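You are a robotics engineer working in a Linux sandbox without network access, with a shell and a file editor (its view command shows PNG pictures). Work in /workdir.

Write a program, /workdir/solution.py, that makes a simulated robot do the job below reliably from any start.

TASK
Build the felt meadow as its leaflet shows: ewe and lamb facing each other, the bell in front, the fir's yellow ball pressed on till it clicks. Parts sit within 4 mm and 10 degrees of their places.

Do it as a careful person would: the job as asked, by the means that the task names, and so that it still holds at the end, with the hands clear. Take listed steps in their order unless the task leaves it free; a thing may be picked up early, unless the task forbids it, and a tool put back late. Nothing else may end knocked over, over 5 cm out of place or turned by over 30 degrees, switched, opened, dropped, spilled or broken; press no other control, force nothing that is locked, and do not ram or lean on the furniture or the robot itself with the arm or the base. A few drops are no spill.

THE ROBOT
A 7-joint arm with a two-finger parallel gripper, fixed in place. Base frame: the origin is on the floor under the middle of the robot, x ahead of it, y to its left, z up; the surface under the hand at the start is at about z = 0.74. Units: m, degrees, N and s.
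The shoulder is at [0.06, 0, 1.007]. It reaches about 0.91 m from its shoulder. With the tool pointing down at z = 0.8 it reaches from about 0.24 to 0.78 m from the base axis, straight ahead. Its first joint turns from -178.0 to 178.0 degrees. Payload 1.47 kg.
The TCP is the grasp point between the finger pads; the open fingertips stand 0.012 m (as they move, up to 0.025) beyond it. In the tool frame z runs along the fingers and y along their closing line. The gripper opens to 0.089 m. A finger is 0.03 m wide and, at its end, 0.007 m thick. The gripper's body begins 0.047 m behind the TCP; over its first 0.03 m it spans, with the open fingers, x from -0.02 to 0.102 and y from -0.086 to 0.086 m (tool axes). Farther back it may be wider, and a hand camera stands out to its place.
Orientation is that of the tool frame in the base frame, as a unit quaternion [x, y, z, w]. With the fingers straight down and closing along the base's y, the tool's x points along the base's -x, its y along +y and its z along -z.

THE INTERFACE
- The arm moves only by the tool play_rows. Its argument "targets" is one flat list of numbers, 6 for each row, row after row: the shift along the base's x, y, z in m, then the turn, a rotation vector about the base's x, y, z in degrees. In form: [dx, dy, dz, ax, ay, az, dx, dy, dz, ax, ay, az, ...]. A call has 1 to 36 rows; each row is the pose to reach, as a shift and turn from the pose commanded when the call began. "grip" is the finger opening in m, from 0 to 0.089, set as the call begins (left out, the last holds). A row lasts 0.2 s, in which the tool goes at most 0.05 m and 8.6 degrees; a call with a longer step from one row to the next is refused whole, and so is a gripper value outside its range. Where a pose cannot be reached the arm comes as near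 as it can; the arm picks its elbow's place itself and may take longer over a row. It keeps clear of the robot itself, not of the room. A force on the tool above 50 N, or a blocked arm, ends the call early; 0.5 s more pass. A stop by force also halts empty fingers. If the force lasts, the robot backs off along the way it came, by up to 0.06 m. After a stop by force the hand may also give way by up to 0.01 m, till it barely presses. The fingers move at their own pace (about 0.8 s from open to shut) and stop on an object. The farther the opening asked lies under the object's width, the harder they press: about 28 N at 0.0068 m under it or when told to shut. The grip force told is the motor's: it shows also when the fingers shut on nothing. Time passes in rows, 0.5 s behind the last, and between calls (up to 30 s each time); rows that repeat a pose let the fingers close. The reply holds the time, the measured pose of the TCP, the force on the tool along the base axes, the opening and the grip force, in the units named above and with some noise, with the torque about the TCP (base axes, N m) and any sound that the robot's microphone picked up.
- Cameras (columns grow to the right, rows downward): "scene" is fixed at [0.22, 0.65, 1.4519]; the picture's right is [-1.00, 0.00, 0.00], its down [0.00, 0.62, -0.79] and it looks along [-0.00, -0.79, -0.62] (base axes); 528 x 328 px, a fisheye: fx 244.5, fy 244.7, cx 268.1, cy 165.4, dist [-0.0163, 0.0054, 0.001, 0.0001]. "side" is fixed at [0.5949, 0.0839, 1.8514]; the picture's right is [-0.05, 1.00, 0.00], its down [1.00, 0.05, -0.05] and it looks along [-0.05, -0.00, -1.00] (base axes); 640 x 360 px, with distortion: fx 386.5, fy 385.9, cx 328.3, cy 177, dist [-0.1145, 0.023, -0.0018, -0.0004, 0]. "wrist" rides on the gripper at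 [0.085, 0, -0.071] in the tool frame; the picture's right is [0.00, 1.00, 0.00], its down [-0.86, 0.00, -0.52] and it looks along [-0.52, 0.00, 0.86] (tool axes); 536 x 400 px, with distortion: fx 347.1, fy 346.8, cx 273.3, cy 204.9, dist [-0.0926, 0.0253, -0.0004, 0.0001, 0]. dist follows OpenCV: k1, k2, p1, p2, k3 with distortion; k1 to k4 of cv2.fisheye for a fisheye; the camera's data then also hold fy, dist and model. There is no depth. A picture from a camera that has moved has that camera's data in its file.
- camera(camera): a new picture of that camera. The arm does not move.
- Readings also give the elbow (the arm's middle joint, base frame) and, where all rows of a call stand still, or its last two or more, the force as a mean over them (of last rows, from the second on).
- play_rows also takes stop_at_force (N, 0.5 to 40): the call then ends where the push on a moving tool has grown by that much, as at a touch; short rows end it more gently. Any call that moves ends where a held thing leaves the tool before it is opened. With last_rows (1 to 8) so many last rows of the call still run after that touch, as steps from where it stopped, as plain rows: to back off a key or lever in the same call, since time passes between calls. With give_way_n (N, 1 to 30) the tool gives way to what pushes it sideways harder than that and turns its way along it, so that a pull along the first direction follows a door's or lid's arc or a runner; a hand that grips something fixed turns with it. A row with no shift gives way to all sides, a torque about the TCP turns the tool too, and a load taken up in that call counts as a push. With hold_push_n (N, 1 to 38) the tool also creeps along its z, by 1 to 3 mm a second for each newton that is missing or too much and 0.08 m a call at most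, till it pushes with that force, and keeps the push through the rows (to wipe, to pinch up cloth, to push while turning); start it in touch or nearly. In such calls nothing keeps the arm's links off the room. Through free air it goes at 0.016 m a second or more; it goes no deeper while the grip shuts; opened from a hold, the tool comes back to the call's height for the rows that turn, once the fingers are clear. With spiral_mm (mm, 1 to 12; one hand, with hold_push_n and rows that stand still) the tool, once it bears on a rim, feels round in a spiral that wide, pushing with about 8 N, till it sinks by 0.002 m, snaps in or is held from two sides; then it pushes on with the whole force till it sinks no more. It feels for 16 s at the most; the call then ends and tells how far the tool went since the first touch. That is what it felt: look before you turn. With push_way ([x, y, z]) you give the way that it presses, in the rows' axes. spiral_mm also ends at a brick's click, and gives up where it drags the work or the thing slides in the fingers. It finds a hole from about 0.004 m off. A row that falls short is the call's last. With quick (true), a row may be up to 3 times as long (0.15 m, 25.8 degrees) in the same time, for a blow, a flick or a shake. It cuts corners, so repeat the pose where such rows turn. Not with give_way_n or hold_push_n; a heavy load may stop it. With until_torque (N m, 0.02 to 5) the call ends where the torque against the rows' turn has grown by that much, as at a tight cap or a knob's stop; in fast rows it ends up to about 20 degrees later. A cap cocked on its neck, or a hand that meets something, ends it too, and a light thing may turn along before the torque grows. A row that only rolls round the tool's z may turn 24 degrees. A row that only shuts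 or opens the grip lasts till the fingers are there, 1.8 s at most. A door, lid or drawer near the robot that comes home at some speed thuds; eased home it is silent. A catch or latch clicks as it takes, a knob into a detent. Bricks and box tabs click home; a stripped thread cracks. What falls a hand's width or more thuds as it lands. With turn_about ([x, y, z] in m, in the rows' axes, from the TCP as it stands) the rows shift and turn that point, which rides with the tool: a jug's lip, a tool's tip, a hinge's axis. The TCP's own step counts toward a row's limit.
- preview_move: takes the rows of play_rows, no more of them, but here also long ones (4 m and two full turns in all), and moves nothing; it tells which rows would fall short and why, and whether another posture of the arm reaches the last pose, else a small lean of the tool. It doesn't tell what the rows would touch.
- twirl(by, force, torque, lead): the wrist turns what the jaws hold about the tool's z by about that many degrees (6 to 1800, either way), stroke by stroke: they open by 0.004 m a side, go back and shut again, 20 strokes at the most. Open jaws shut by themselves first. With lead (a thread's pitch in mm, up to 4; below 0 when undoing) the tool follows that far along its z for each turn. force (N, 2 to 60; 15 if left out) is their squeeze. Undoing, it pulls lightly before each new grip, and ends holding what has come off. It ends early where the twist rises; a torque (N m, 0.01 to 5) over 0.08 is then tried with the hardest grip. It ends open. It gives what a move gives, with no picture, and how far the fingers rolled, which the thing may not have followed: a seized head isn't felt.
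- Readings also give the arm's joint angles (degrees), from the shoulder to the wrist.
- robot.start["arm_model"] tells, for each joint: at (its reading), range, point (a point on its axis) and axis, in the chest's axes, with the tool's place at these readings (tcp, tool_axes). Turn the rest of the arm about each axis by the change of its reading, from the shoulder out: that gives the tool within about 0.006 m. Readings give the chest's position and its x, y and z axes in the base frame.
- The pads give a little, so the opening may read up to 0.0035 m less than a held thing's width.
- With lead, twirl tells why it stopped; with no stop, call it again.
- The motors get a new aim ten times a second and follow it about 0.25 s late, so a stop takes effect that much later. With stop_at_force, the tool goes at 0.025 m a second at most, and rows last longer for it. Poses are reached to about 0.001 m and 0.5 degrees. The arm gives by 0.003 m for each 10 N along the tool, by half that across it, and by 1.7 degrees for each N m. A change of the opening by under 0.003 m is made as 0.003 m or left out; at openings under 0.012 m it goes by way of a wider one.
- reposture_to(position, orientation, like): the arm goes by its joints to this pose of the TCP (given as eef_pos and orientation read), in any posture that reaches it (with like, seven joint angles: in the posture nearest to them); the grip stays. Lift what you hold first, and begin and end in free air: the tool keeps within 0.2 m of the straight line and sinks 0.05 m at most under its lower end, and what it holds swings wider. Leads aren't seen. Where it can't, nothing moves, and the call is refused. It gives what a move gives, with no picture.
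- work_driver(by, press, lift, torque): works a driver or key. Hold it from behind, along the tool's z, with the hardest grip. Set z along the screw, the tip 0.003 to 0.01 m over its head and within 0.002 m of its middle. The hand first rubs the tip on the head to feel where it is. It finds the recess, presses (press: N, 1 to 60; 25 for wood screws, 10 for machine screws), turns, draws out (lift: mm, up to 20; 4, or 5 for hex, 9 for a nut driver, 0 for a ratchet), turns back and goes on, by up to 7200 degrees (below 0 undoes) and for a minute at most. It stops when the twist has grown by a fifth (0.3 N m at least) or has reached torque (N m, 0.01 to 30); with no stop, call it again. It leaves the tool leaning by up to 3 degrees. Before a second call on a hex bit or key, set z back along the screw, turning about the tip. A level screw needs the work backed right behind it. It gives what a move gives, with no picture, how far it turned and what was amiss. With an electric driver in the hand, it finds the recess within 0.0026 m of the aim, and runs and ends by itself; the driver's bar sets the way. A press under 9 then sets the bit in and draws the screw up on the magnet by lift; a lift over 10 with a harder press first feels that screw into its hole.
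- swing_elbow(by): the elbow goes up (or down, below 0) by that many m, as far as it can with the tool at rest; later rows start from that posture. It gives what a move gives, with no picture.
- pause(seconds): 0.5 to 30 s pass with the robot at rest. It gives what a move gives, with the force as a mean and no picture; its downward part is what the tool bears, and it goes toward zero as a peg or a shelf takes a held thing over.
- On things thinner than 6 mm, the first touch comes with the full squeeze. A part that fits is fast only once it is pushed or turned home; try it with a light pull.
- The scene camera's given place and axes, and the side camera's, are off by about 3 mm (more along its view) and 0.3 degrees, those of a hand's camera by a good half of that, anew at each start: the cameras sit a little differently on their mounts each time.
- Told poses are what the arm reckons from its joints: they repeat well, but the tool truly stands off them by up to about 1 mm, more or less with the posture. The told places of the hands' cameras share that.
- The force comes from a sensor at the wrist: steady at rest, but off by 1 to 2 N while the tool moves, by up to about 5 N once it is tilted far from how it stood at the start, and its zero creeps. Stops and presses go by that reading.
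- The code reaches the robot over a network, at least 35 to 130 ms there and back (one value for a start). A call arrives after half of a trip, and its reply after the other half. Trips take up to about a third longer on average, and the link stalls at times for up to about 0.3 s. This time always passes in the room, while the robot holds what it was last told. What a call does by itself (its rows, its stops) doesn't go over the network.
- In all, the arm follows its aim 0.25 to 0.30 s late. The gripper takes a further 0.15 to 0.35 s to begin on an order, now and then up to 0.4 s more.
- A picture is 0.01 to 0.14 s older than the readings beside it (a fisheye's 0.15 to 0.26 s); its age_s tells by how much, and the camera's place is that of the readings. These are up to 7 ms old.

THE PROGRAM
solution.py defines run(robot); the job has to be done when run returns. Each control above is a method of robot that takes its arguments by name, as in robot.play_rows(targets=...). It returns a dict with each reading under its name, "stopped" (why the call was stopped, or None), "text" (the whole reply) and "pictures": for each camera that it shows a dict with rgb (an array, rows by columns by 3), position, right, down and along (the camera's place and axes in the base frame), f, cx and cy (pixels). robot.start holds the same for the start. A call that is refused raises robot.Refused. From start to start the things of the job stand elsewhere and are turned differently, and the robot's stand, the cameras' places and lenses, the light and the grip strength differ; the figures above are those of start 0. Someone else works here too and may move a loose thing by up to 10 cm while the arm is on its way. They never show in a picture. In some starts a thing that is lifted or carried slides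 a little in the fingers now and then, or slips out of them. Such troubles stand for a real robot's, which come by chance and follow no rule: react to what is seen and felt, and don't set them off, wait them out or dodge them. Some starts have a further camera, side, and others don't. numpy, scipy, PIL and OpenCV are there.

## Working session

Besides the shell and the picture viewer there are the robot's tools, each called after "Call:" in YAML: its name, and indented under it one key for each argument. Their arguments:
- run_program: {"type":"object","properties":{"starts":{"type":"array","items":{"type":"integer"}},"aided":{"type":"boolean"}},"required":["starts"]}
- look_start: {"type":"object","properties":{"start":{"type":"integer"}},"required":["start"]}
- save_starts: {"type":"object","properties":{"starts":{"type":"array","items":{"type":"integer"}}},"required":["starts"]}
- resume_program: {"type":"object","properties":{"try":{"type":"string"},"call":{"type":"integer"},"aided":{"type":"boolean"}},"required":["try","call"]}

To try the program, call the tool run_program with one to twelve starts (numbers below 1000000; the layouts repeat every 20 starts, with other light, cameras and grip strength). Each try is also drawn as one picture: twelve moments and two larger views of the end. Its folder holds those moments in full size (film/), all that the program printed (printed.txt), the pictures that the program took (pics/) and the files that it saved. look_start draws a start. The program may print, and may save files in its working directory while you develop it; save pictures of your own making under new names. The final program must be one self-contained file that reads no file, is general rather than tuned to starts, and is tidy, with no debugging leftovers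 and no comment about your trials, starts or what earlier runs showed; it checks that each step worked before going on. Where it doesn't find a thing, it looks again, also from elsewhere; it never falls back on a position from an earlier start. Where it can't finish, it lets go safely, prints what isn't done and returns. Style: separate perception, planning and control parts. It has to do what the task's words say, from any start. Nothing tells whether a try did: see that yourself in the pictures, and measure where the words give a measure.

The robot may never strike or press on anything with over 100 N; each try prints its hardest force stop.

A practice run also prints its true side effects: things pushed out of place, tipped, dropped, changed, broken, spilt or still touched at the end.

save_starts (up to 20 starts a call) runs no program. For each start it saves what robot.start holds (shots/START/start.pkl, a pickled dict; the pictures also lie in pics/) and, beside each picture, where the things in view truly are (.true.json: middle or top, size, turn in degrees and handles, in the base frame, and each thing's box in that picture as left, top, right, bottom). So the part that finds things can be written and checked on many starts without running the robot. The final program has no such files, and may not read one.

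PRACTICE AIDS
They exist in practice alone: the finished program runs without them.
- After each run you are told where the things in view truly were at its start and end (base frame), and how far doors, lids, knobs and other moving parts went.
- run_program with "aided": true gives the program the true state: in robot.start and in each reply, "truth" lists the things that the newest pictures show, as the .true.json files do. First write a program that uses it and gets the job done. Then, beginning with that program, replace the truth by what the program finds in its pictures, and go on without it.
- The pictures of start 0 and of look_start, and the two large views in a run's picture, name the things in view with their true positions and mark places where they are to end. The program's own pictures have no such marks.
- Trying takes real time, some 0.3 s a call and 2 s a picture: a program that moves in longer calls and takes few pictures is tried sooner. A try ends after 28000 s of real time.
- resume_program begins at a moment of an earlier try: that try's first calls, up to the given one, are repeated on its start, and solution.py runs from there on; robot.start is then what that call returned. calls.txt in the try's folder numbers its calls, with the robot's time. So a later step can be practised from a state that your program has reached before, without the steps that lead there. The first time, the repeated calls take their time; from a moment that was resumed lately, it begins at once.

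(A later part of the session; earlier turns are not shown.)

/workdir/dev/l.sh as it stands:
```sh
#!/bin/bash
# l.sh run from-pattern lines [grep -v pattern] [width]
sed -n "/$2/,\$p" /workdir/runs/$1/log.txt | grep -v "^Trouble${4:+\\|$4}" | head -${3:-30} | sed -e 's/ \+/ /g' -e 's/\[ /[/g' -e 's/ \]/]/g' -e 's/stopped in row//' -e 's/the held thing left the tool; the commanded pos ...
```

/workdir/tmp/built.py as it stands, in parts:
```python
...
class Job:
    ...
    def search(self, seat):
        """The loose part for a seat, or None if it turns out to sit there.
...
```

Call:
run_program:
  starts: [121,128,133,102,104,105,106,107,109,112,114,115]

```text
start 121: the program ran to its end; ended at 839 s after 535 calls; force stops 0; side effects: none; picture: runs/038_start121/film.png
truly, at the start (base frame, m): meadow slab middle [0.566, 0.241, 0.761], turned -45.0 degrees; black leg middle [0.346, 0.248, 0.779], turned -45.0 degrees; black leg middle [0.377, 0.217, 0.779], turned -45.0 degrees; black leg middle [0.408, 0.186, 0.779], turned -45.0 degrees; black leg middle [0.439, 0.155, 0.779], turned -45.0 degrees; ewe body middle [0.448, 0.471, 0.785], turned 22.0 degrees; ewe head middle [0.351, 0.511, 0.763], turned -179.0 degrees; bell collar middle [0.4, 0.386, 0.76], turned -35.0 degrees; tail pompom middle [0.324, 0.277, 0.757], turned 149.0 degrees; brown leg middle [0.48, 0.114, 0.774], turned -45.0 degrees; brown leg middle [0.511, 0.083, 0.774], turned -45.0 degrees; brown leg middle [0.542, 0.052, 0.774], turned -45.0 degrees; brown leg middle [0.573, 0.021, 0.774], turned -45.0 degrees; lamb body middle [0.665, -0.127, 0.775], turned -68.0 degrees; lamb head middle [0.235, 0.386, 0.761], turned -44.0 degrees; fir trunk middle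 [0.672, 0.021, 0.816], turned -45.0 degrees
truly, at the end (base frame, m): meadow slab middle [0.566, 0.241, 0.761], turned -45.0 degrees; black leg middle [0.509, 0.344, 0.785], turned 0.0 degrees; ewe body middle [0.516, 0.318, 0.838], turned -45.0 degrees; ewe head middle [0.541, 0.293, 0.877], turned -45.0 degrees; bell collar middle [0.538, 0.296, 0.859], turned -45.0 degrees; tail pompom middle [0.492, 0.342, 0.86], turned 127.0 degrees; brown leg middle [0.557, 0.207, 0.78], turned 13.0 degrees; brown leg middle [0.582, 0.182, 0.78], turned -31.0 degrees; lamb body middle [0.565, 0.185, 0.818], turned 135.0 degrees; lamb head middle [0.542, 0.209, 0.844], turned 134.0 degrees; fir trunk middle [0.67, 0.186, 0.822], turned -31.0 degrees; largest fir tier middle [0.669, 0.186, 0.805], turned -28.0 degrees; large fir tier middle [0.67, 0.187, 0.825], turned -44.0 degrees; small fir tier middle [0.67, 0.187, 0.845], turned 30.0 degrees; smallest fir tier middle [0.67, 0.186, 0.865], turned 51.0 degrees; felt top ball middle [0.67, 0.186, 0.885], turned 115.0 degrees
Trouble with the black leg: stopped in row 4: the held thing left the tool; the commanded pose is now the measured one
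The meadow is built.
[838s c534] END cpu 52

start 128: the program ran to its end; ended at 1103 s after 407 calls; force stops 0; side effects: none; picture: runs/038_start128/film.png
truly, at the start (base frame, m): meadow slab middle [0.46, 0.346, 0.761], turned -45.0 degrees; black leg middle [0.24, 0.354, 0.779], turned -45.0 degrees; black leg middle [0.271, 0.323, 0.779], turned -45.0 degrees; black leg middle [0.302, 0.292, 0.779], turned -45.0 degrees; black leg middle [0.333, 0.261, 0.779], turned -45.0 degrees; ewe body middle [0.267, 0.648, 0.785], turned 171.0 degrees; ewe head middle [0.358, 0.557, 0.763], turned 10.0 degrees; bell collar middle [0.294, 0.492, 0.76], turned -35.0 degrees; tail pompom middle [0.093, 0.543, 0.748], turned 38.0 degrees; brown leg middle [0.374, 0.22, 0.774], turned -45.0 degrees; brown leg middle [0.405, 0.189, 0.774], turned -45.0 degrees; brown leg middle [0.436, 0.158, 0.774], turned -45.0 degrees; brown leg middle [0.467, 0.127, 0.774], turned -45.0 degrees; lamb body middle [0.513, 0.015, 0.775], turned -89.0 degrees; lamb head middle [0.184, 0.434, 0.761], turned -119.0 degrees; fir trunk middle [0.566, 0.127, 0.816], turned -45.0 degrees
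truly, at the end (base frame, m): meadow slab middle [0.46, 0.347, 0.761], turned -45.0 degrees; black leg middle [0.384, 0.431, 0.785], turned -60.0 degrees; black leg middle [0.404, 0.45, 0.785], turned -68.0 degrees; black leg middle [0.417, 0.399, 0.785], turned -45.0 degrees; black leg middle [0.436, 0.418, 0.785], turned -45.0 degrees; ewe body middle [0.41, 0.424, 0.838], turned -45.0 degrees; ewe head middle [0.358, 0.557, 0.763], turned 10.0 degrees; bell collar middle [0.294, 0.492, 0.76], turned -35.0 degrees; tail pompom middle [0.093, 0.543, 0.748], turned 38.0 degrees; brown leg middle [0.436, 0.298, 0.78], turned -45.0 degrees; brown leg middle [0.451, 0.313, 0.78], turned 0.0 degrees; brown leg middle [0.461, 0.274, 0.78], turned -30.0 degrees; brown leg middle [0.475, 0.288, 0.78], turned -31.0 degrees; lamb body middle [0.513, 0.078, 0.767], turned -119.0 degrees; lamb head middle [0.184, 0.434, 0.761], turned -119.0 degrees; fir trunk middle [0.566, 0.127, 0.816], turned -45.0 degrees
h the lamb's body: there is no way to grip the lamb's body
Trouble with the lamb's body: there is no way to grip the lamb's body
Trouble with the lamb's body: there is no way to grip the lamb's body
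Trouble with the lamb's body: there is no way to grip the lamb's body
Trouble with the lamb's body: there is no way to grip the lamb's body
Trouble with the lamb's body: there is no way to grip the lamb's body
Trouble with the lamb's body: there is no way to grip the lamb's body
Stopped: the lamb's body could not be put in its place
Not done: lamb's body, tail pompom, collar, ewe's head, lamb's head, trunk, largest tier, large tier, small tier, smallest tier, yellow ball
[1103s c407] END cpu 472

start 133: the program ran to its end; ended at 832 s after 519 calls; force stops 0; side effects: none; picture: runs/038_start133/film.png
truly, at the start (base frame, m): meadow slab middle [0.602, 0.373, 0.761], turned -48.0 degrees; black leg middle [0.381, 0.354, 0.779], turned -45.0 degrees; black leg middle [0.412, 0.323, 0.779], turned -45.0 degrees; black leg middle [0.443, 0.292, 0.779], turned -45.0 degrees; black leg middle [0.474, 0.261, 0.779], turned -45.0 degrees; ewe body middle [0.451, 0.607, 0.785], turned -27.0 degrees; ewe head middle [0.276, 0.548, 0.754], turned 47.0 degrees; bell collar middle [0.435, 0.492, 0.76], turned -35.0 degrees; tail pompom middle [0.32, 0.394, 0.757], turned -45.0 degrees; brown leg middle [0.547, 0.189, 0.774], turned -45.0 degrees; brown leg middle [0.578, 0.158, 0.774], turned -45.0 degrees; brown leg middle [0.609, 0.127, 0.774], turned -45.0 degrees; lamb body middle [0.653, 0.031, 0.775], turned -176.0 degrees; lamb head middle [0.28, 0.452, 0.761], turned 27.0 degrees; fir trunk middle [0.707, 0.127, 0.816], turned -45.0 degrees; largest fir tier middle [0.817, 0.124, 0.759], turned -45.0 degrees
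truly, at the end (base frame, m): meadow slab middle [0.602, 0.373, 0.761], turned -48.0 degrees; black leg middle [0.532, 0.462, 0.785], turned -49.0 degrees; black leg middle [0.552, 0.48, 0.785], turned -33.0 degrees; black leg middle [0.563, 0.428, 0.785], turned -34.0 degrees; black leg middle [0.583, 0.446, 0.785], turned -34.0 degrees; ewe body middle [0.557, 0.454, 0.838], turned -49.0 degrees; ewe head middle [0.581, 0.427, 0.877], turned -49.0 degrees; bell collar middle [0.578, 0.431, 0.859], turned -49.0 degrees; tail pompom middle [0.535, 0.48, 0.86], turned -57.0 degrees; brown leg middle [0.577, 0.327, 0.78], turned -48.0 degrees; lamb body middle [0.598, 0.318, 0.818], turned 131.0 degrees; lamb head middle [0.576, 0.343, 0.844], turned 130.0 degrees; fir trunk middle [0.704, 0.313, 0.822], turned -48.0 degrees; largest fir tier middle [0.704, 0.313, 0.805], turned -34.0 degrees; large fir tier middle [0.704, 0.313, 0.825], turned -123.0 degrees; small fir tier middle [0.704, 0.313, 0.845], turned 92.0 degrees
The meadow is built.
[832s c519] END cpu 57

start 102: the program ran to its end; ended at 938 s after 587 calls; force stops 0; side effects: none; picture: runs/038_start102/film.png
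truly, at the start (base frame, m): meadow slab middle [0.53, 0.417, 0.761], turned -45.0 degrees; black leg middle [0.31, 0.425, 0.779], turned -45.0 degrees; black leg middle [0.341, 0.394, 0.779], turned -45.0 degrees; black leg middle [0.373, 0.363, 0.779], turned -45.0 degrees; black leg middle [0.404, 0.332, 0.779], turned -45.0 degrees; ewe body middle [0.424, 0.62, 0.785], turned -120.0 degrees; ewe head middle [0.291, 0.715, 0.76], turned 139.0 degrees; bell collar middle [0.364, 0.563, 0.76], turned -35.0 degrees; tail pompom middle [0.329, 0.459, 0.757], turned -53.0 degrees; brown leg middle [0.445, 0.291, 0.774], turned -45.0 degrees; brown leg middle [0.476, 0.26, 0.774], turned -45.0 degrees; brown leg middle [0.507, 0.229, 0.774], turned -45.0 degrees; brown leg middle [0.538, 0.197, 0.774], turned -45.0 degrees; lamb body middle [0.66, 0.065, 0.775], turned -101.0 degrees; lamb head middle [0.298, 0.512, 0.761], turned 138.0 degrees; fir trunk middle [0.636, 0.198, 0.816], turned -45.0 degrees
truly, at the end (base frame, m): meadow slab middle [0.53, 0.417, 0.761], turned -45.0 degrees; black leg middle [0.455, 0.502, 0.785], turned -60.0 degrees; black leg middle [0.474, 0.521, 0.785], turned -45.0 degrees; black leg middle [0.488, 0.469, 0.785], turned -45.0 degrees; black leg middle [0.506, 0.488, 0.785], turned -46.0 degrees; ewe body middle [0.481, 0.495, 0.838], turned -45.0 degrees; ewe head middle [0.507, 0.47, 0.877], turned -45.0 degrees; bell collar middle [0.503, 0.473, 0.859], turned -45.0 degrees; tail pompom middle [0.458, 0.519, 0.86], turned -57.0 degrees; brown leg middle [0.521, 0.384, 0.78], turned 0.0 degrees; brown leg middle [0.546, 0.359, 0.78], turned -30.0 degrees; lamb body middle [0.529, 0.362, 0.818], turned 135.0 degrees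; lamb head middle [0.506, 0.385, 0.844], turned 134.0 degrees; fir trunk middle [0.634, 0.363, 0.822], turned -31.0 degrees; largest fir tier middle [0.634, 0.364, 0.805], turned -27.0 degrees; large fir tier middle [0.635, 0.364, 0.825], turned -74.0 degrees
The meadow is built.
[938s c587] END cpu 66

start 104: the program ran to its end; ended at 945 s after 608 calls; force stops 0; side effects: none; picture: runs/038_start104/film.png
truly, at the start (base frame, m): meadow slab middle [0.46, 0.276, 0.761], turned -45.0 degrees; black leg middle [0.24, 0.284, 0.779], turned -45.0 degrees; black leg middle [0.271, 0.253, 0.779], turned -45.0 degrees; black leg middle [0.302, 0.221, 0.779], turned -45.0 degrees; black leg middle [0.333, 0.19, 0.779], turned -45.0 degrees; ewe body middle [0.284, 0.569, 0.785], turned -19.0 degrees; ewe head middle [0.176, 0.529, 0.756], turned 41.0 degrees; bell collar middle [0.294, 0.422, 0.76], turned -35.0 degrees; brown leg middle [0.374, 0.149, 0.774], turned -45.0 degrees; brown leg middle [0.405, 0.118, 0.774], turned -45.0 degrees; brown leg middle [0.436, 0.087, 0.774], turned -45.0 degrees; brown leg middle [0.467, 0.056, 0.774], turned -45.0 degrees; lamb body middle [0.571, -0.115, 0.775], turned 66.0 degrees; lamb head middle [0.207, 0.339, 0.761], turned -60.0 degrees; fir trunk middle [0.566, 0.057, 0.816], turned -45.0 degrees; largest fir tier middle [0.675, 0.053, 0.759], turned -45.0 degrees
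truly, at the end (base frame, m): meadow slab middle [0.46, 0.276, 0.761], turned -45.0 degrees; black leg middle [0.403, 0.379, 0.785], turned -46.0 degrees; ewe body middle [0.41, 0.354, 0.838], turned -45.0 degrees; ewe head middle [0.435, 0.328, 0.877], turned -44.0 degrees; bell collar middle [0.432, 0.332, 0.859], turned -45.0 degrees; tail pompom middle [0.386, 0.378, 0.86], turned -26.0 degrees; brown leg middle [0.451, 0.243, 0.78], turned 1.0 degrees; brown leg middle [0.476, 0.218, 0.78], turned -32.0 degrees; lamb body middle [0.459, 0.22, 0.818], turned 135.0 degrees; lamb head middle [0.436, 0.243, 0.844], turned 135.0 degrees; largest fir tier middle [0.564, 0.222, 0.805], turned -30.0 degrees; large fir tier middle [0.564, 0.222, 0.825], turned -29.0 degrees; small fir tier middle [0.564, 0.222, 0.845], turned 98.0 degrees; smallest fir tier middle [0.564, 0.221, 0.865], turned -159.0 degrees; felt top ball middle [0.564, 0.222, 0.885], turned 67.0 degrees; purple project board middle [0.431, 0.248, 0.753], turned -45.0 degrees
The meadow is built.
[945s c609] END cpu 84

start 105: the program ran to its end; ended at 974 s after 579 calls; force stops 0; side effects: none; picture: runs/038_start105/film.png
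truly, at the start (base frame, m): meadow slab middle [0.566, 0.311, 0.761], turned -45.0 degrees; black leg middle [0.346, 0.319, 0.779], turned -45.0 degrees; black leg middle [0.377, 0.288, 0.779], turned -45.0 degrees; black leg middle [0.408, 0.257, 0.779], turned -45.0 degrees; black leg middle [0.439, 0.226, 0.779], turned -45.0 degrees; ewe body middle [0.418, 0.582, 0.785], turned 47.0 degrees; ewe head middle [0.337, 0.505, 0.763], turned 106.0 degrees; bell collar middle [0.4, 0.457, 0.76], turned -35.0 degrees; tail pompom middle [0.445, 0.531, 0.757], turned 22.0 degrees; brown leg middle [0.48, 0.185, 0.774], turned -45.0 degrees; brown leg middle [0.511, 0.154, 0.774], turned -45.0 degrees; brown leg middle [0.542, 0.123, 0.774], turned -45.0 degrees; lamb body middle [0.622, 0.015, 0.775], turned 17.0 degrees; lamb head middle [0.264, 0.397, 0.761], turned 123.0 degrees; fir trunk middle [0.672, 0.092, 0.816], turned -45.0 degrees; largest fir tier middle [0.781, 0.089, 0.759], turned -45.0 degrees
truly, at the end (base frame, m): meadow slab middle [0.566, 0.311, 0.761], turned -45.0 degrees; black leg middle [0.49, 0.396, 0.785], turned -60.0 degrees; black leg middle [0.509, 0.415, 0.785], turned -45.0 degrees; black leg middle [0.523, 0.363, 0.785], turned -46.0 degrees; black leg middle [0.542, 0.383, 0.785], turned -15.0 degrees; ewe body middle [0.517, 0.39, 0.838], turned -45.0 degrees; ewe head middle [0.542, 0.364, 0.877], turned -44.0 degrees; bell collar middle [0.539, 0.368, 0.859], turned -45.0 degrees; tail pompom middle [0.493, 0.413, 0.86], turned 14.0 degrees; brown leg middle [0.557, 0.278, 0.78], turned 2.0 degrees; brown leg middle [0.582, 0.254, 0.78], turned -29.0 degrees; lamb body middle [0.564, 0.256, 0.818], turned 135.0 degrees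; lamb head middle [0.541, 0.279, 0.844], turned 134.0 degrees; fir trunk middle [0.67, 0.257, 0.822], turned -31.0 degrees; largest fir tier middle [0.669, 0.257, 0.805], turned -28.0 degrees; large fir tier middle [0.67, 0.257, 0.825], turned 39.0 degrees
The meadow is built.
[974s c578] END cpu 57

start 106: the program ran to its end; ended at 1605 s after 709 calls; force stops 0; side effects: none; picture: runs/038_start106/film.png
truly, at the start (base frame, m): meadow slab middle [0.495, 0.311, 0.761], turned -45.0 degrees; black leg middle [0.275, 0.319, 0.779], turned -45.0 degrees; black leg middle [0.306, 0.288, 0.779], turned -45.0 degrees; black leg middle [0.337, 0.257, 0.779], turned -45.0 degrees; black leg middle [0.368, 0.226, 0.779], turned -45.0 degrees; ewe body middle [0.35, 0.555, 0.785], turned -37.0 degrees; ewe head middle [0.179, 0.475, 0.763], turned -14.0 degrees; bell collar middle [0.329, 0.457, 0.76], turned -35.0 degrees; tail pompom middle [0.297, 0.413, 0.757], turned 4.0 degrees; brown leg middle [0.409, 0.185, 0.774], turned -45.0 degrees; brown leg middle [0.44, 0.154, 0.774], turned -45.0 degrees; brown leg middle [0.472, 0.123, 0.774], turned -45.0 degrees; brown leg middle [0.503, 0.091, 0.774], turned -45.0 degrees; lamb body middle [0.594, -0.044, 0.775], turned 156.0 degrees; lamb head middle [0.272, 0.621, 0.757], turned -72.0 degrees; fir trunk middle [0.601, 0.092, 0.816], turned -45.0 degrees
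truly, at the end (base frame, m): meadow slab middle [0.495, 0.311, 0.761], turned -45.0 degrees; black leg middle [0.42, 0.396, 0.785], turned -60.0 degrees; black leg middle [0.439, 0.415, 0.785], turned -45.0 degrees; black leg middle [0.452, 0.363, 0.785], turned -45.0 degrees; black leg middle [0.471, 0.383, 0.785], turned -30.0 degrees; ewe body middle [0.446, 0.39, 0.838], turned -45.0 degrees; ewe head middle [0.471, 0.365, 0.877], turned -45.0 degrees; bell collar middle [0.468, 0.368, 0.859], turned -45.0 degrees; tail pompom middle [0.421, 0.414, 0.86], turned -5.0 degrees; lamb body middle [0.493, 0.256, 0.818], turned 135.0 degrees; lamb head middle [0.47, 0.28, 0.844], turned 134.0 degrees; fir trunk middle [0.599, 0.257, 0.822], turned -31.0 degrees; largest fir tier middle [0.599, 0.256, 0.805], turned -28.0 degrees; large fir tier middle [0.599, 0.257, 0.825], turned 25.0 degrees; small fir tier middle [0.592, 0.007, 0.759], turned -88.0 degrees; smallest fir tier middle [0.653, 0.147, 0.759], turned -45.0 degrees
Trouble with the lamb's head: the lamb's head is not to be seen
Trouble with the lamb's head: the lamb's head is not to be seen
Trouble with the lamb's head: the lamb's head is not to be seen
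Trouble with the lamb's head: the lamb's head is not to be seen
Trouble with the lamb's head: the lamb's head is not to be seen
Trouble with the lamb's head: the lamb's head is not to be seen
Stopped: CAP
[1605s c710] END cpu 574

start 107: the program ran to its end; ended at 903 s after 553 calls; force stops 0; side effects: none; picture: runs/038_start107/film.png
truly, at the start (base frame, m): meadow slab middle [0.566, 0.311, 0.761], turned -45.0 degrees; black leg middle [0.346, 0.319, 0.779], turned -45.0 degrees; black leg middle [0.377, 0.288, 0.779], turned -45.0 degrees; black leg middle [0.408, 0.257, 0.779], turned -45.0 degrees; black leg middle [0.439, 0.226, 0.779], turned -45.0 degrees; ewe body middle [0.375, 0.598, 0.785], turned -167.0 degrees; ewe head middle [0.256, 0.494, 0.763], turned -40.0 degrees; bell collar middle [0.4, 0.457, 0.76], turned -35.0 degrees; tail pompom middle [0.457, 0.509, 0.757], turned -154.0 degrees; brown leg middle [0.48, 0.185, 0.774], turned -45.0 degrees; brown leg middle [0.511, 0.154, 0.774], turned -45.0 degrees; brown leg middle [0.542, 0.123, 0.774], turned -45.0 degrees; brown leg middle [0.573, 0.091, 0.774], turned -45.0 degrees; lamb body middle [0.737, -0.021, 0.775], turned 88.0 degrees; lamb head middle [0.354, 0.393, 0.761], turned 134.0 degrees; fir trunk middle [0.672, 0.092, 0.816], turned -45.0 degrees
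truly, at the end (base frame, m): meadow slab middle [0.566, 0.311, 0.761], turned -45.0 degrees; black leg middle [0.49, 0.396, 0.785], turned -60.0 degrees; black leg middle [0.509, 0.415, 0.785], turned -45.0 degrees; black leg middle [0.523, 0.363, 0.785], turned -45.0 degrees; black leg middle [0.542, 0.382, 0.785], turned 0.0 degrees; ewe body middle [0.516, 0.389, 0.838], turned -44.0 degrees; ewe head middle [0.542, 0.364, 0.877], turned -45.0 degrees; bell collar middle [0.539, 0.367, 0.859], turned -45.0 degrees; tail pompom middle [0.492, 0.413, 0.86], turned -164.0 degrees; brown leg middle [0.557, 0.278, 0.78], turned -30.0 degrees; brown leg middle [0.567, 0.239, 0.78], turned -28.0 degrees; brown leg middle [0.582, 0.253, 0.78], turned -31.0 degrees; lamb body middle [0.564, 0.256, 0.818], turned 136.0 degrees; lamb head middle [0.541, 0.279, 0.844], turned 135.0 degrees; fir trunk middle [0.67, 0.257, 0.822], turned -31.0 degrees; largest fir tier middle [0.67, 0.257, 0.805], turned -35.0 degrees
The meadow is built.
[903s c552] END cpu 50

start 109: the program ran to its end; ended at 964 s after 575 calls; force stops 0; side effects: none; picture: runs/038_start109/film.png
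truly, at the start (base frame, m): meadow slab middle [0.429, -0.088, 0.761], turned 89.0 degrees; black leg middle [0.32, 0.081, 0.779], turned -90.0 degrees; black leg middle [0.32, 0.037, 0.779], turned -90.0 degrees; black leg middle [0.32, -0.007, 0.779], turned -90.0 degrees; black leg middle [0.32, -0.051, 0.779], turned -90.0 degrees; ewe body middle [0.543, 0.236, 0.785], turned -103.0 degrees; ewe head middle [0.453, 0.216, 0.763], turned -102.0 degrees; bell collar middle [0.456, 0.14, 0.76], turned -80.0 degrees; tail pompom middle [0.56, 0.101, 0.757], turned -142.0 degrees; brown leg middle [0.32, -0.109, 0.774], turned -90.0 degrees; brown leg middle [0.32, -0.153, 0.774], turned -90.0 degrees; brown leg middle [0.32, -0.197, 0.774], turned -90.0 degrees; brown leg middle [0.32, -0.241, 0.774], turned -90.0 degrees; lamb body middle [0.276, -0.363, 0.775], turned -48.0 degrees; lamb head middle [0.371, 0.274, 0.761], turned 118.0 degrees; fir trunk middle [0.39, -0.31, 0.816], turned -90.0 degrees
truly, at the end (base frame, m): meadow slab middle [0.429, -0.088, 0.761], turned 89.0 degrees; black leg middle [0.42, -0.201, 0.785], turned -135.0 degrees; black leg middle [0.393, -0.2, 0.785], turned -76.0 degrees; black leg middle [0.422, -0.155, 0.785], turned -104.0 degrees; black leg middle [0.394, -0.154, 0.785], turned -123.0 degrees; ewe body middle [0.408, -0.178, 0.838], turned 89.0 degrees; ewe head middle [0.408, -0.142, 0.877], turned 89.0 degrees; bell collar middle [0.408, -0.147, 0.859], turned 89.0 degrees; tail pompom middle [0.407, -0.212, 0.86], turned -179.0 degrees; brown leg middle [0.46, -0.036, 0.78], turned -77.0 degrees; lamb body middle [0.469, -0.05, 0.818], turned -90.0 degrees; lamb head middle [0.469, -0.083, 0.844], turned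 -91.0 degrees; largest fir tier middle [0.397, 0.025, 0.805], turned -34.0 degrees; large fir tier middle [0.397, 0.024, 0.825], turned -81.0 degrees; small fir tier middle [0.397, 0.024, 0.845], turned 90.0 degrees; smallest fir tier middle [0.397, 0.024, 0.865], turned -42.0 degrees
Trouble with the yellow ball: the grip on the yellow ball is not as planned
The meadow is built.
[964s c576] END cpu 51

start 112: the program ran to its end; ended at 909 s after 559 calls; force stops 0; side effects: none; picture: runs/038_start112/film.png
truly, at the start (base frame, m): meadow slab middle [0.621, 0.3, 0.761], turned 138.0 degrees; black leg middle [0.381, 0.284, 0.779], turned -45.0 degrees; black leg middle [0.412, 0.252, 0.779], turned -45.0 degrees; black leg middle [0.443, 0.221, 0.779], turned -45.0 degrees; black leg middle [0.474, 0.19, 0.779], turned -45.0 degrees; ewe body middle [0.41, 0.557, 0.785], turned -53.0 degrees; ewe head middle [0.381, 0.457, 0.763], turned 125.0 degrees; bell collar middle [0.435, 0.422, 0.76], turned -35.0 degrees; tail pompom middle [0.485, 0.43, 0.757], turned -49.0 degrees; brown leg middle [0.515, 0.149, 0.774], turned -45.0 degrees; brown leg middle [0.547, 0.118, 0.774], turned -45.0 degrees; brown leg middle [0.578, 0.087, 0.774], turned -45.0 degrees; brown leg middle [0.609, 0.056, 0.774], turned -45.0 degrees; lamb body middle [0.792, -0.083, 0.77], turned 11.0 degrees; lamb head middle [0.264, 0.425, 0.761], turned 122.0 degrees; fir trunk middle [0.707, 0.057, 0.816], turned -45.0 degrees
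truly, at the end (base frame, m): meadow slab middle [0.621, 0.3, 0.761], turned 138.0 degrees; black leg middle [0.701, 0.219, 0.785], turned -72.0 degrees; black leg middle [0.683, 0.199, 0.785], turned -11.0 degrees; black leg middle [0.667, 0.25, 0.785], turned -56.0 degrees; black leg middle [0.648, 0.23, 0.785], turned -57.0 degrees; ewe body middle [0.675, 0.224, 0.838], turned 138.0 degrees; ewe head middle [0.648, 0.248, 0.877], turned 139.0 degrees; bell collar middle [0.652, 0.245, 0.859], turned 138.0 degrees; tail pompom middle [0.7, 0.201, 0.86], turned -65.0 degrees; lamb body middle [0.619, 0.356, 0.818], turned -42.0 degrees; lamb head middle [0.644, 0.334, 0.844], turned -42.0 degrees; fir trunk middle [0.514, 0.349, 0.822], turned -12.0 degrees; largest fir tier middle [0.514, 0.35, 0.805], turned -13.0 degrees; large fir tier middle [0.515, 0.349, 0.825], turned -17.0 degrees; small fir tier middle [0.514, 0.35, 0.845], turned -146.0 degrees; smallest fir tier middle [0.514, 0.35, 0.865], turned -13.0 degrees
The meadow is built.
[909s c558] END cpu 58

start 114: the program ran to its end; ended at 1566 s after 900 calls; force stops 0; side effects: none; picture: runs/038_start114/film.png
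truly, at the start (base frame, m): meadow slab middle [0.566, 0.24, 0.761], turned -45.0 degrees; black leg middle [0.346, 0.248, 0.779], turned -45.0 degrees; black leg middle [0.377, 0.217, 0.779], turned -45.0 degrees; black leg middle [0.408, 0.186, 0.779], turned -45.0 degrees; black leg middle [0.439, 0.155, 0.779], turned -45.0 degrees; ewe body middle [0.384, 0.535, 0.785], turned 134.0 degrees; ewe head middle [0.257, 0.419, 0.763], turned 134.0 degrees; bell collar middle [0.4, 0.386, 0.76], turned -35.0 degrees; tail pompom middle [0.352, 0.313, 0.757], turned -108.0 degrees; brown leg middle [0.48, 0.114, 0.774], turned -45.0 degrees; brown leg middle [0.511, 0.083, 0.774], turned -45.0 degrees; brown leg middle [0.542, 0.052, 0.774], turned -45.0 degrees; brown leg middle [0.573, 0.021, 0.774], turned -45.0 degrees; lamb body middle [0.688, -0.098, 0.775], turned 122.0 degrees; lamb head middle [0.237, 0.331, 0.761], turned 137.0 degrees; fir trunk middle [0.672, 0.021, 0.816], turned -45.0 degrees
truly, at the end (base frame, m): meadow slab middle [0.566, 0.241, 0.761], turned -45.0 degrees; black leg middle [0.491, 0.325, 0.785], turned -57.0 degrees; black leg middle [0.51, 0.344, 0.785], turned -177.0 degrees; black leg middle [0.523, 0.293, 0.785], turned -46.0 degrees; black leg middle [0.542, 0.312, 0.785], turned -30.0 degrees; ewe body middle [0.516, 0.318, 0.838], turned -45.0 degrees; ewe head middle [0.542, 0.293, 0.877], turned -45.0 degrees; bell collar middle [0.538, 0.296, 0.859], turned -45.0 degrees; tail pompom middle [0.493, 0.343, 0.86], turned -121.0 degrees; brown leg middle [0.558, 0.207, 0.78], turned -42.0 degrees; brown leg middle [0.582, 0.182, 0.78], turned -34.0 degrees; lamb body middle [0.565, 0.186, 0.818], turned 135.0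 degrees; lamb head middle [0.542, 0.209, 0.844], turned 134.0 degrees; fir trunk middle [0.67, 0.186, 0.822], turned -31.0 degrees; largest fir tier middle [0.67, 0.186, 0.805], turned -33.0 degrees; large fir tier middle [0.671, 0.186, 0.825], turned -91.0 degrees
n its place
Trouble with the black leg: there is no way to grip the black leg
Trouble with the black leg: there is no way to grip the black leg
Trouble with the black leg: there is no way to grip the black leg
Trouble with the black leg: there is no way to grip the black leg
Trouble with the black leg: there is no way to grip the black leg
Trouble with the black leg: the arm does not unwind: it found no way there; nothing moved
Trouble with the black leg: the black leg does not reach its seat as it is held
Trouble with the black leg: there is no way to grip the black leg
Trouble with the yellow ball: the yellow ball is not in the hand as planned
The meadow is built.
[1566s c890] END cpu 185

start 115: the program ran to its end; ended at 854 s after 533 calls; force stops 0; side effects: none; picture: runs/038_start115/film.png
truly, at the start (base frame, m): meadow slab middle [0.59, 0.349, 0.761], turned -44.0 degrees; black leg middle [0.37, 0.354, 0.779], turned -44.0 degrees; black leg middle [0.402, 0.323, 0.779], turned -44.0 degrees; black leg middle [0.433, 0.292, 0.779], turned -44.0 degrees; black leg middle [0.465, 0.262, 0.779], turned -44.0 degrees; ewe body middle [0.458, 0.572, 0.785], turned 125.0 degrees; ewe head middle [0.392, 0.648, 0.763], turned 166.0 degrees; bell collar middle [0.422, 0.492, 0.76], turned -34.0 degrees; tail pompom middle [0.366, 0.422, 0.757], turned -3.0 degrees; brown leg middle [0.538, 0.191, 0.774], turned -44.0 degrees; brown leg middle [0.57, 0.16, 0.774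], turned -44.0 degrees; brown leg middle [0.601, 0.129, 0.774], turned -44.0 degrees; lamb body middle [0.67, 0.047, 0.775], turned 88.0 degrees; lamb head middle [0.227, 0.484, 0.761], turned -141.0 degrees; fir trunk middle [0.7, 0.132, 0.816], turned -44.0 degrees; largest fir tier middle [0.809, 0.13, 0.759], turned -44.0 degrees
truly, at the end (base frame, m): meadow slab middle [0.59, 0.349, 0.761], turned -44.0 degrees; black leg middle [0.513, 0.432, 0.785], turned -59.0 degrees; black leg middle [0.532, 0.452, 0.785], turned -44.0 degrees; black leg middle [0.546, 0.4, 0.785], turned -45.0 degrees; black leg middle [0.565, 0.42, 0.785], turned -14.0 degrees; ewe body middle [0.539, 0.427, 0.838], turned -44.0 degrees; ewe head middle [0.565, 0.402, 0.877], turned -45.0 degrees; bell collar middle [0.562, 0.405, 0.859], turned -44.0 degrees; tail pompom middle [0.514, 0.45, 0.86], turned -8.0 degrees; brown leg middle [0.582, 0.316, 0.78], turned -43.0 degrees; brown leg middle [0.607, 0.291, 0.78], turned -32.0 degrees; lamb body middle [0.59, 0.294, 0.818], turned 135.0 degrees; lamb head middle [0.567, 0.317, 0.844], turned 135.0 degrees; fir trunk middle [0.695, 0.297, 0.822], turned -29.0 degrees; largest fir tier middle [0.695, 0.296, 0.805], turned -25.0 degrees; large fir tier middle [0.695, 0.297, 0.825], turned -36.0 degrees
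The meadow is built.
[854s c533] END cpu 49
```

```bash
cd /workdir && dev/l.sh 038_start128 "update lamb's body" 32 "" 150; echo; grep stock runs/038_start106/log.txt | cut -c1-400; dev/l.sh 038_start106 "seated ewe's head" 40 "seated lamb's head NONE" 140
```

```text
[392s c252] v47 update lambs body True d[0.1 -0.9 0.] tilt0 m0.97/0.94/0.81 
[397s c255] v48 update lambs body True d[0.5 0.1 0.3] tilt0 m0.97/0.93/0.79 m0.96/0.95/0.70 
[411s c264] TAKE lambs body h0 at[0. 0. 12.8] ang[-89.9 0. -0.] w40.0 gf27.7
[414s c265] STOP  9: LEFT
[414s c265] raise  9: LEFT
[434s c274] v51 update lambs body True d[-0.5 -1.2 -4.1] tilt105 m0.91/0.89/0.79 
[442s c276] v52 update lambs body True d[0. 0.3 0.9] tilt105 m0.91/0.90/0.77 m1.00/0.87/0.75 
[453s c278] v53 update lambs body True d[0.2 -0.1 -0.] tilt104 m1.00/0.88/0.74 m0.95/0.94/0.82 
[465s c280] v54 update lambs body True d[0.1 -0. -0.2] tilt104 m0.95/0.94/0.83 m1.00/0.88/0.75 
[465s c280] raise there is no way to grip the lambs body [run, run, build, fill, step, approach]
[480s c283] v55 update lambs body True d[0.1 -0.5 -1.] tilt105 m0.91/0.89/0.79 
[488s c285] v56 update lambs body True d[0. 0.6 1.3] tilt104 m0.91/0.90/0.74 m1.00/0.88/0.76 
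[499s c287] v57 update lambs body True d[0.1 -0.1 -0.] tilt104 m1.00/0.88/0.75 m0.95/0.94/0.85 
[508s c289] v58 update lambs body True d[-0. 0.1 0.1] tilt104 m0.95/0.93/0.84 m1.00/0.87/0.71 
[508s c289] raise there is no way to grip the lambs body [run, run, build, fill, step, approach]
[525s c292] v59 update lambs body True d[-0.2 -1.2 -1.7] tilt106 m0.91/0.89/0.69 
[532s c294] v60 update lambs body True d[0.2 0.9 1.7] tilt105 m0.91/0.89/0.75 m1.00/0.87/0.73 
[543s c296] v61 update lambs body True d[0.1 -0.1 -0.1] tilt104 m1.00/0.87/0.72 m0.95/0.94/0.85 
[555s c298] v62 update lambs body True d[0. 0.1 -0.] tilt104 m0.95/0.93/0.85 m1.00/0.88/0.74 
[555s c298] raise there is no way to grip the lambs body [run, run, build, fill, step, approach]
[572s c301] v63 update lambs body True d[-0.3 -0.3 -0.9] tilt105 m0.91/0.89/0.78 
[579s c303] v64 update lambs body True d[0.1 0.3 0.8] tilt104 m0.91/0.89/0.77 m1.00/0.87/0.75 
[590s c305] v65 update lambs body True d[0.1 0. 0.2] tilt104 m1.00/0.87/0.75 m0.95/0.94/0.86 
[599s c307] v66 update lambs body True d[-0. 0. 0.1] tilt104 m0.95/0.94/0.86 m1.00/0.88/0.75 
[599s c307] raise there is no way to grip the lambs body [run, run, build, fill, step, approach]
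[616s c310] v67 update lambs body False d[-0.2 1.3 3.2] tilt105 m0.90/0.88/0.65 
[624s c312] v68 update lambs body True d[0.1 -1.2 -3.4] tilt104 m0.91/0.90/0.75 m1.00/0.88/0.77 
[634s c314] v69 update lambs body True d[0. -0.1 -0.1] tilt104 m1.00/0.88/0.77 m0.95/0.94/0.84 
[643s c316] v70 update lambs body True d[0. -0. -0.] tilt104 m0.95/0.94/0.84 m1.00/0.88/0.76 
[643s c316] raise there is no way to grip the lambs body [run, run, build, fill, step, approach]
[660s c319] v71 update lambs body True d[0. -0.4 -0.9] tilt105 m0.91/0.89/0.78 
[667s c321] v72 update lambs body True d[-0. 0.5 1.2] tilt105 m0.91/0.89/0.75 m1.00/0.88/0.78 

[28s c19] stock ewe's b [-275  111] t0; lamb's  [ 318 -142] t0; largest [310  35] t0; large t [206 128] t0; ewe's h [-340  -67] t9; small t [369 129] t19; smalles [228  35] t0; yellow  [310 -45] t0; tail po [-212  -28] t0 | on stands 10 mount [ 85.4  -0.1 -70.5]
[532s c326] v56 seated ewes head ok d[-0.1 0.7 -0.5] r[0.8 0.3 -0.] m0.98/0.94/0.79 
[652s c362] raise the lambs head is not to be seen [run, run, build, fill, step, search]
[778s c399] raise the lambs head is not to be seen [run, run, build, fill, step, search]
[904s c436] raise the lambs head is not to be seen [run, run, build, fill, step, search]
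[1028s c473] raise the lambs head is not to be seen [run, run, build, fill, step, search]
[1149s c510] raise the lambs head is not to be seen [run, run, build, fill, step, search]
[1270s c547] raise the lambs head is not to be seen [run, run, build, fill, step, search]
[1372s c580] v180 update lambs head True d[-0.7 -0.9 -0.6] tilt16 m0.98/0.95/0.71 
[1378s c583] v181 update lambs head True d[0.6 0.4 1.9] tilt16 m0.98/0.95/0.70 m1.00/0.97/0.76 
[1391s c592] TAKE lambs head h0 at[11.5 0. 19.9] ang[-37.2 0.7 0.4] w22.7 gf27.8
[1398s c596] PARKED
[1403s c599] v182 update lambs head True d[-0.1 -0.5 -0.9] tilt0 m0.98/0.94/0.88 
[1408s c602] v183 update lambs head True d[0.3 -0.3 0.1] tilt0 m0.98/0.93/0.81 m1.00/0.97/0.89 
[1419s c609] TAKE lambs head h0 at[11.5 0. 19.9] ang[-41.9 -7.5 0.] w22.7 gf27.6
[1424s c611] v184 held d[-0.2 -0. 0.] r[-0.1 1.5 0.1] m0.82/0.93/0.91 
[1424s c611] v184 base d[-0.3 -0.3 0.2] r[-0.2 0.5 -0.1] m0.96/0.97/0.86
[1431s c614] insert True short0.0 T[5.3] ang[80.9 -6. -1.] F[0.8 0.2 1.3]
[1438s c619] v185 seated lambs head ok d[0.4 0.8 -0.1] r[-1.8 0.4 -0.4] m0.97/0.90/0.84 
[1443s c622] v186 update trunk True d[-0.7 -0.3 -0.] tilt1 m0.89/0.90/0.84 
[1456s c631] TAKE trunk h0 at[0. 0. 6.7] ang[9.6 -1. -0.] w8.1 gf28.2
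[1458s c633] v187 held d[0. -0. 0.8] r[0. -0.2 -0.] m0.86/0.66/0.76 
[1458s c633] v187 base d[0.4 0.7 0.] r[0. 0. 0.1] m0.72/0.96/0.65
[1467s c638] insert True short0.0 T[5.2] ang[10.4 0.1 0.2] F[0.9 0.2 0.5]
[1476s c643] v188 seated trunk ok d[-0.2 -0.2 0.2] r[-0.1 -0. 0.] m0.90/0.74/0.87 
[1480s c645] v189 update largest tier True d[-1.2 -0.4 0.] tilt0 m1.00/0.98/0.93 
[1483s c648] v190 update largest tier True d[-0.1 -0.1 0.] tilt0 m1.00/0.98/0.92 m1.00/0.98/0.89 
[1496s c657] TAKE largest tier h0 at[0. 0. 17.3] ang[25.1 0. -0.] w57.1 gf27.4
[1498s c659] v191 held d[-0.9 -0. 0.2] r[0.2 -2.6 -0.] m0.96/0.94/0.87 
[1498s c659] v191 base d[0.1 -0.1 -0.] r[0.1 -0. 0.] m0.86/0.89/0.83
[1512s c665] insert True short24.0 T[22.2, 16.8] ang[25.2 -2.4 0.5] F[0.7 0.3 0.1]
[1518s c670] v192 seated largest tier ok d[1.1 -0.6 -0.3] r[0.5 0.8 -0.] m0.92/0.98/0.90 
[1523s c672] v193 update large tier True d[-1.1 -0.9 -0.1] tilt0 m1.00/0.98/0.93 
[1526s c675] v194 update large tier True d[0.3 -0.1 0.] tilt0 m1.00/0.98/0.92 m1.00/0.99/0.90 
[1538s c682] TAKE large tier h0 at[0. 0. 18.8] ang[-35. 0. 0.] w47.3 gf28.0
[1540s c684] v195 held d[-1.3 -0.1 1.3] r[0.2 0.5 -0.] m0.95/0.97/0.87 
[1540s c684] v195 base d[0.2 0.1 0.] r[-0. 0.1 -0.] m0.40/0.98/0.84
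[1552s c688] insert True short0.8 T[] ang[-34.2 0.6 0.1] F[1. 0. 0.]
[1559s c693] v196 seated large tier ok d[0.9 -0.1 0.8] r[0.2 0.7 -0.] m0.90/0.99/0.66 
[1562s c695] v197 update small tier True d[-0.3 -1.4 -0.2] tilt21 m1.00/0.98/0.94 
[1572s c698] v198 update small tier True d[-0.2 -0.1 0.3] tilt21 m1.00/0.98/0.92 m1.00/0.97/0.86 
```

```bash
cd /workdir && dev/l.sh 038_start114 "stock" 75 "base \|insert True short0.0 T\[[0-9.]*\] " 135
```

```text
[27s c19] stock ewes b [-337 120] t0; lambs [323 -112] t0; largest [310 35] t0; large t [253 140] t0; ewes h [-345 -51] t0; small t [37
[40s c22] v10 update black leg True d[0.4 0.1 -0.] tilt0 m0.89/0.90/0.96 
[49s c29] TAKE black leg h0 at[0. 0. 13.8] ang[-49.1 0.1 0.1] w10.9 gf23.6
[52s c31] v11 held d[-0.1 0. 0.3] r[-0.1 -0.4 0.] m0.90/0.86/0.91 
[70s c43] insert True short0.0 T[17.6, 17.4, 18.0, 18.0, 17.7, 17.8, 5.3] ang[-38. -0.6 0.2] F[0.2 -0.9 1.]
[77s c48] v12 seated black leg ok d[-0.1 -0.3 -0.8] r[0. -0.1 -0.] m0.85/0.70/0.80 
[81s c51] v13 update black leg True d[0.2 -0.1 -0.] tilt0 m0.90/0.89/0.95 
[89s c57] TAKE black leg h0 at[0. 0. 13.8] ang[19.3 0.1 -0.] w10.9 gf23.7
[91s c59] v14 held d[0. 0.2 1.1] r[-0.4 -1. -0.] m0.92/0.70/0.84 
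[163s c109] insert False short0.0 T[17.4, 17.2, 17.6, 17.4, 17.0, 17.2, 18.4, 18.3, 18.3, 18.2, 18.4, 18.3, 17.8, 17.7, 17.5, 17.4, 17.
[164s c111] v15 held d[0.1 0.1 1.3] r[-0.1 -0.1 0.] m0.92/0.47/0.19 
[176s c118] insert True short0.0 T[13.8, 13.5, 13.5, 12.6] ang[7.2 -1.3 -0.7] F[0.1 -0.6 0.4]
[183s c123] v16 seated black leg NONE d[-0.3 -0. 0.] r[0. -0.2 0.] m0.85/0.40/0.16 
[185s c125] v17 seated black leg NONE d[0. -1.4 -1.8] r[0.6 -0.4 -0.] m0.85/0.60/0.35 
[190s c127] v18 seated black leg NONE d[0.5 -1.2 -0.9] r[0.3 -0.1 -0.] m0.86/0.50/0.26 
[190s c127] raise the black leg does not sit in its place [run, run, build, fill, step, confirm]
[194s c130] v19 seated black leg NONE d[-0.1 -0.1 0.1] r[0.1 -0.1 -0.] m0.87/0.26/0.13 
[197s c132] v20 seated black leg NONE d[0.5 -0.7 0.5] r[-0.5 -0.2 0.] m0.87/0.51/0.33 
[201s c134] v21 seated black leg NONE d[0.7 -0.5 0.3] r[-0.9 0. 0.] m0.89/0.47/0.28 
[214s c140] v24 update black leg True d[-0.7 0.5 1.1] tilt86 m1.00/0.96/0.94 
[219s c143] v25 update black leg True d[0.1 -0.6 -1.2] tilt89 m1.00/0.96/0.91 m1.00/0.94/0.86 
[229s c146] v26 update black leg True d[0.2 -0. -0.3] tilt90 m1.00/0.93/0.79 m1.00/0.88/0.88 
[237s c148] v27 update black leg True d[-0.2 -0.1 0.1] tilt90 m1.00/0.88/0.86 m1.00/0.95/0.90 
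[251s c157] TAKE black leg h0 at[11.5 0. 20.8] ang[9.4 22.1 2.1] w10.9 gf23.9
[260s c161] PARKED
[266s c162] UNWOUND
[270s c165] v28 update black leg True d[13.9 19.4 -11.8] tilt70 m1.00/0.94/0.93 
[276s c168] v29 update black leg True d[1.4 -2.9 -7.3] tilt90 m1.00/0.96/0.96 m1.00/0.96/0.94 
[287s c171] v30 update black leg True d[0. -0.2 -0.2] tilt90 m1.00/0.96/0.86 m1.00/0.91/0.68 
[293s c173] v31 update black leg True d[0.2 -0.1 -0.2] tilt90 m1.00/0.93/0.82 m1.00/0.94/0.90 
[293s c173] raise there is no way to grip the black leg [run, run, build, fill, step, approach]
[306s c176] v32 update black leg True d[-1.1 0.6 1.7] tilt86 m1.00/0.96/0.99 
[312s c179] v33 update black leg True d[0.9 -0.5 -1.5] tilt90 m1.00/0.95/0.95 m1.00/0.97/0.97 
[322s c182] v34 update black leg True d[0.1 -0.1 -0.2] tilt90 m1.00/0.97/0.98 m1.00/0.94/0.90 
[328s c184] v35 update black leg True d[0. 0. -0.] tilt90 m1.00/0.94/0.91 m1.00/0.95/0.97 
[328s c184] raise there is no way to grip the black leg [run, run, build, fill, step, approach]
[340s c187] v36 update black leg True d[-1. 1.2 2.6] tilt84 m1.00/0.95/0.99 
[346s c190] v37 update black leg True d[1.2 -1. -2.3] tilt89 m1.00/0.94/0.90 m1.00/0.96/0.96 
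[355s c193] v38 update black leg True d[0. -0.2 -0.2] tilt90 m1.00/0.96/0.98 m1.00/0.94/0.91 
[361s c195] v39 update black leg True d[-0. -0. -0.1] tilt90 m1.00/0.93/0.93 m1.00/0.94/0.98 
[361s c195] raise there is no way to grip the black leg [run, run, build, fill, step, approach]
[373s c198] v40 update black leg True d[-1.1 0.8 2.3] tilt84 m1.00/0.95/0.99 
[379s c201] v41 update black leg True d[0.7 -0.5 -1.8] tilt90 m1.00/0.94/0.98 m1.00/0.97/0.97 
[388s c204] v42 update black leg True d[0.1 -0.1 -0.3] tilt90 m1.00/0.96/0.94 m1.00/0.92/0.77 
[394s c206] v43 update black leg True d[0.1 -0.1 -0.2] tilt90 m1.00/0.93/0.88 m1.00/0.95/0.90 
[394s c206] raise there is no way to grip the black leg [run, run, build, fill, step, approach]
[406s c209] v44 update black leg True d[-0.7 0.5 1.7] tilt86 m1.00/0.95/0.99 
[412s c212] v45 update black leg True d[0.8 -0.2 -1.3] tilt90 m1.00/0.96/0.96 m1.00/0.97/0.97 
[422s c215] v46 update black leg True d[-0. -0.2 -0.3] tilt90 m1.00/0.98/0.96 m1.00/0.93/0.85 
[428s c217] v47 update black leg True d[-0. -0. -0.] tilt90 m1.00/0.93/0.88 m1.00/0.96/0.97 
[428s c217] raise there is no way to grip the black leg [run, run, build, fill, step, approach]
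[441s c220] v48 update black leg True d[-1. 0.6 2.] tilt85 m1.00/0.95/0.99 
[446s c223] v49 update black leg True d[0.6 0.1 -1.5] tilt90 m1.00/0.93/0.90 m1.00/0.97/0.95 
[455s c224] UNWOUND
[460s c227] v50 update black leg True d[0.1 -0.2 -0.2] tilt90 m1.00/0.95/0.83 m1.00/0.92/0.77 
[476s c236] TAKE black leg h0 at[-11.5 0. 20.8] ang[1.5 -37.5 0.6] w10.9 gf23.5
[479s c237] raise the arm does not unwind: it found no way there; nothing moved [put, sight, go, unwind, unwind]
[483s c240] raise the arm does not unwind: it found no way there; nothing moved [park, go, unwind, unwind]
[486s c243] raise the arm does not unwind: it found no way there; nothing moved [park, go, unwind, unwind]
[508s c249] UNWOUND
[512s c252] v51 update black leg True d[-10.9 13.3 -24.9] tilt84 m0.95/0.98/0.95 
[517s c255] v52 update black leg True d[-0.2 -1.1 -3.] tilt87 m0.95/0.98/0.94 m1.00/0.96/0.83 
[526s c261] TAKE black leg h0 at[-11.5 0. 17.8] ang[-10.9 27.4 -1.5] w10.9 gf24.3
[530s c263] v53 held d[-0. -0.3 -1.1] r[0.3 -1.6 0.] m0.79/0.49/0.90 
[530s c263] raise the black leg does not reach its seat as it is held [step, put, sight]
[536s c266] raise the arm does not unwind: it found no way there; nothing moved [park, go, unwind, unwind]
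[539s c269] raise the arm does not unwind: it found no way there; nothing moved [park, go, unwind, unwind]
[561s c275] UNWOUND
[566s c278] v54 update black leg True d[7.2 -7.8 -38.] tilt56 m1.00/0.97/0.93 
[573s c281] v55 update black leg True d[0.3 0.3 0.] tilt56 m1.00/0.98/0.91 m1.00/0.98/0.93 
[584s c282] UNWOUND
[595s c289] TAKE black leg h0 at[-11.5 0. 20.8] ang[-16.6 -48.8 -7.8] w10.9 gf24.2
[605s c293] PARKED
[610s c296] v56 update black leg True d[-17.1 3.9 -18.1] tilt87 m1.00/0.97/0.99 
[616s c299] v57 update black leg True d[0.1 -0.6 -1.1] tilt90 m1.00/0.97/0.97 m1.00/0.95/0.95 
```

```bash
cd /workdir && cat dev/stats.py | head -30; python - <<'E'
import re,glob,collections
for f in sorted(glob.glob('/workdir/runs/038_*/log.txt')):
    name=None; out=[]
    for l in open(f):
        m=re.search(r'TAKE (.*) h\d',l)
        if m: name=m[1]
        m=re.search(r'insert (\w+) short([\d.]+) T\[(.*?)\]',l)
        if m:
            T=[float(x) for x in m[3].split(',') if x]
            if len(T)>2 or m[1]=='False': out.append(f"{name}:{m[1][0]}{len(T)}")
    print(f.split('/')[-2],out)
E
dev/l.sh 038_start114 "stock" 10 "" 170 | tail -9; grep -o "mount.*" runs/038_*/log.txt | cut -d: -f2 | tr '\n' ' '
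```

```text
import re,glob,sys,collections,numpy as np
np.set_printoptions(precision=1,suppress=True,linewidth=200)
V=lambda s:np.array(s.split(),float)
H=collections.defaultdict(list); I=collections.defaultdict(list); S=collections.defaultdict(list)
for f in sorted(glob.glob(f'/workdir/runs/{sys.argv[1]}*/log.txt')):
    part=None; first=False
    for l in open(f):
        m=re.search(r'TAKE (.*) h\d',l)
        if m: part=m[1]; first=True
        m=re.search(r'held d\[(.*?)\] r\[(.*?)\].*TRUE\[(.*?)\]',l)
        if m and first: H[part].append(np.r_[V(m[3])+V(m[1]),V(m[3])]); first=False
        m=re.search(r'insert (\w+) short(\S+) T\[(.*?)\]',l)
        if m: T=[float(x) for x in m[3].split(',') if x]; I[part].append((len(T) if m[1]=='True' else -1, T[-1] if T and m[2]=='0.0' else np.nan))
        m=re.search(r'seated (.*) ok d\[(.*?)\] r\[(.*?)\] m(.*?)/(.*?)/(\S+)',l)
        if m: S[m[1]].append(np.r_[V(m[2])[2],float(m[5]),float(m[6])])
for p in I:
    h=np.array(H[p]); i=np.array(I[p]); s=np.array(S[p])
    print(f'{p[:12]:12s}','feels',''.join('X' if n<0 else str(min(int(n),9)) for n in i[:,0])[:48],'end %.1f+-%.1f'%(np.nanmean(np.r_[i[:,1],[np.nan]]),np.nanstd(np.r_[i[:,1],[np.nan]])) if np.isfinite(i[:,1]).any() else '', 'high %.1f+-%.1f'%(s[:,0].mean(),s[:,0].std()) if len(s) else '')
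    if len(h)>2 and len(sys.argv)>2: print('      before',h[:,:3].mean(0),h[:,:3].std(0),'after',h[:,3:].mean(0),h[:,3:].std(0))
038_start102 ['black leg:T8']
038_start104 ['black leg:T10', "lamb's body:T9", 'small tier:T7']
038_start105 ['black leg:T7', 'brown leg:T10', "lamb's body:T8", 'small tier:T9']
038_start106 ['black leg:T3', "lamb's body:T12"]
038_start107 ['brown leg:T8', 'brown leg:T12']
038_start109 ['black leg:T8', 'black leg:T6', 'black leg:T6']
038_start112 ['brown leg:T7']
038_start114 ['black leg:T7', 'black leg:F30', 'black leg:T4', 'black leg:T7', 'black leg:T7', "lamb's body:T26", 'trunk:T4']
038_start115 ['black leg:T10', 'brown leg:T9']
038_start121 []
038_start128 ['brown leg:T10']
038_start133 ["lamb's body:T10"]
[40s c22] v10 update black leg True d[0.4 0.1 -0.] tilt0 m0.89/0.90/0.96 
[49s c29] TAKE black leg h0 at[0. 0. 13.8] ang[-49.1 0.1 0.1] w10.9 gf23.6
[52s c31] v11 held d[-0.1 0. 0.3] r[-0.1 -0.4 0.] m0.90/0.86/0.91 
[52s c31] v11 base d[0.2 -0.4 0.] r[-0. -0. -0.1] m0.79/0.92/0.69
[70s c43] insert True short0.0 T[17.6, 17.4, 18.0, 18.0, 17.7, 17.8, 5.3] ang[-38. -0.6 0.2] F[0.2 -0.9 1.]
[77s c48] v12 seated black leg ok d[-0.1 -0.3 -0.8] r[0. -0.1 -0.] m0.85/0.70/0.80 
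[81s c51] v13 update black leg True d[0.2 -0.1 -0.] tilt0 m0.90/0.89/0.95 
[89s c57] TAKE black leg h0 at[0. 0. 13.8] ang[19.3 0.1 -0.] w10.9 gf23.7
[91s c59] v14 held d[0. 0.2 1.1] r[-0.4 -1. -0.] m0.92/0.70/0.84 
mount [ 84.7   0.  -72.8] mount [ 85.5  -0.  -70.2] mount [ 85.   -0.7 -73.3] mount [ 85.4  -0.1 -70.5] mount [ 84.5  -0.6 -69.8] mount [ 85.7  -0.9 -70. ] mount [ 85.7  -1.4 -70.5] mount [ 84.6  -0.5 -73.1] mount [ 84.8  -1.5 -70.1] mount [ 85.   -0.1 -69.6] mount [ 84.4   2.3 -72.2] mount [ 85.2   0.9 -75.3] 
```

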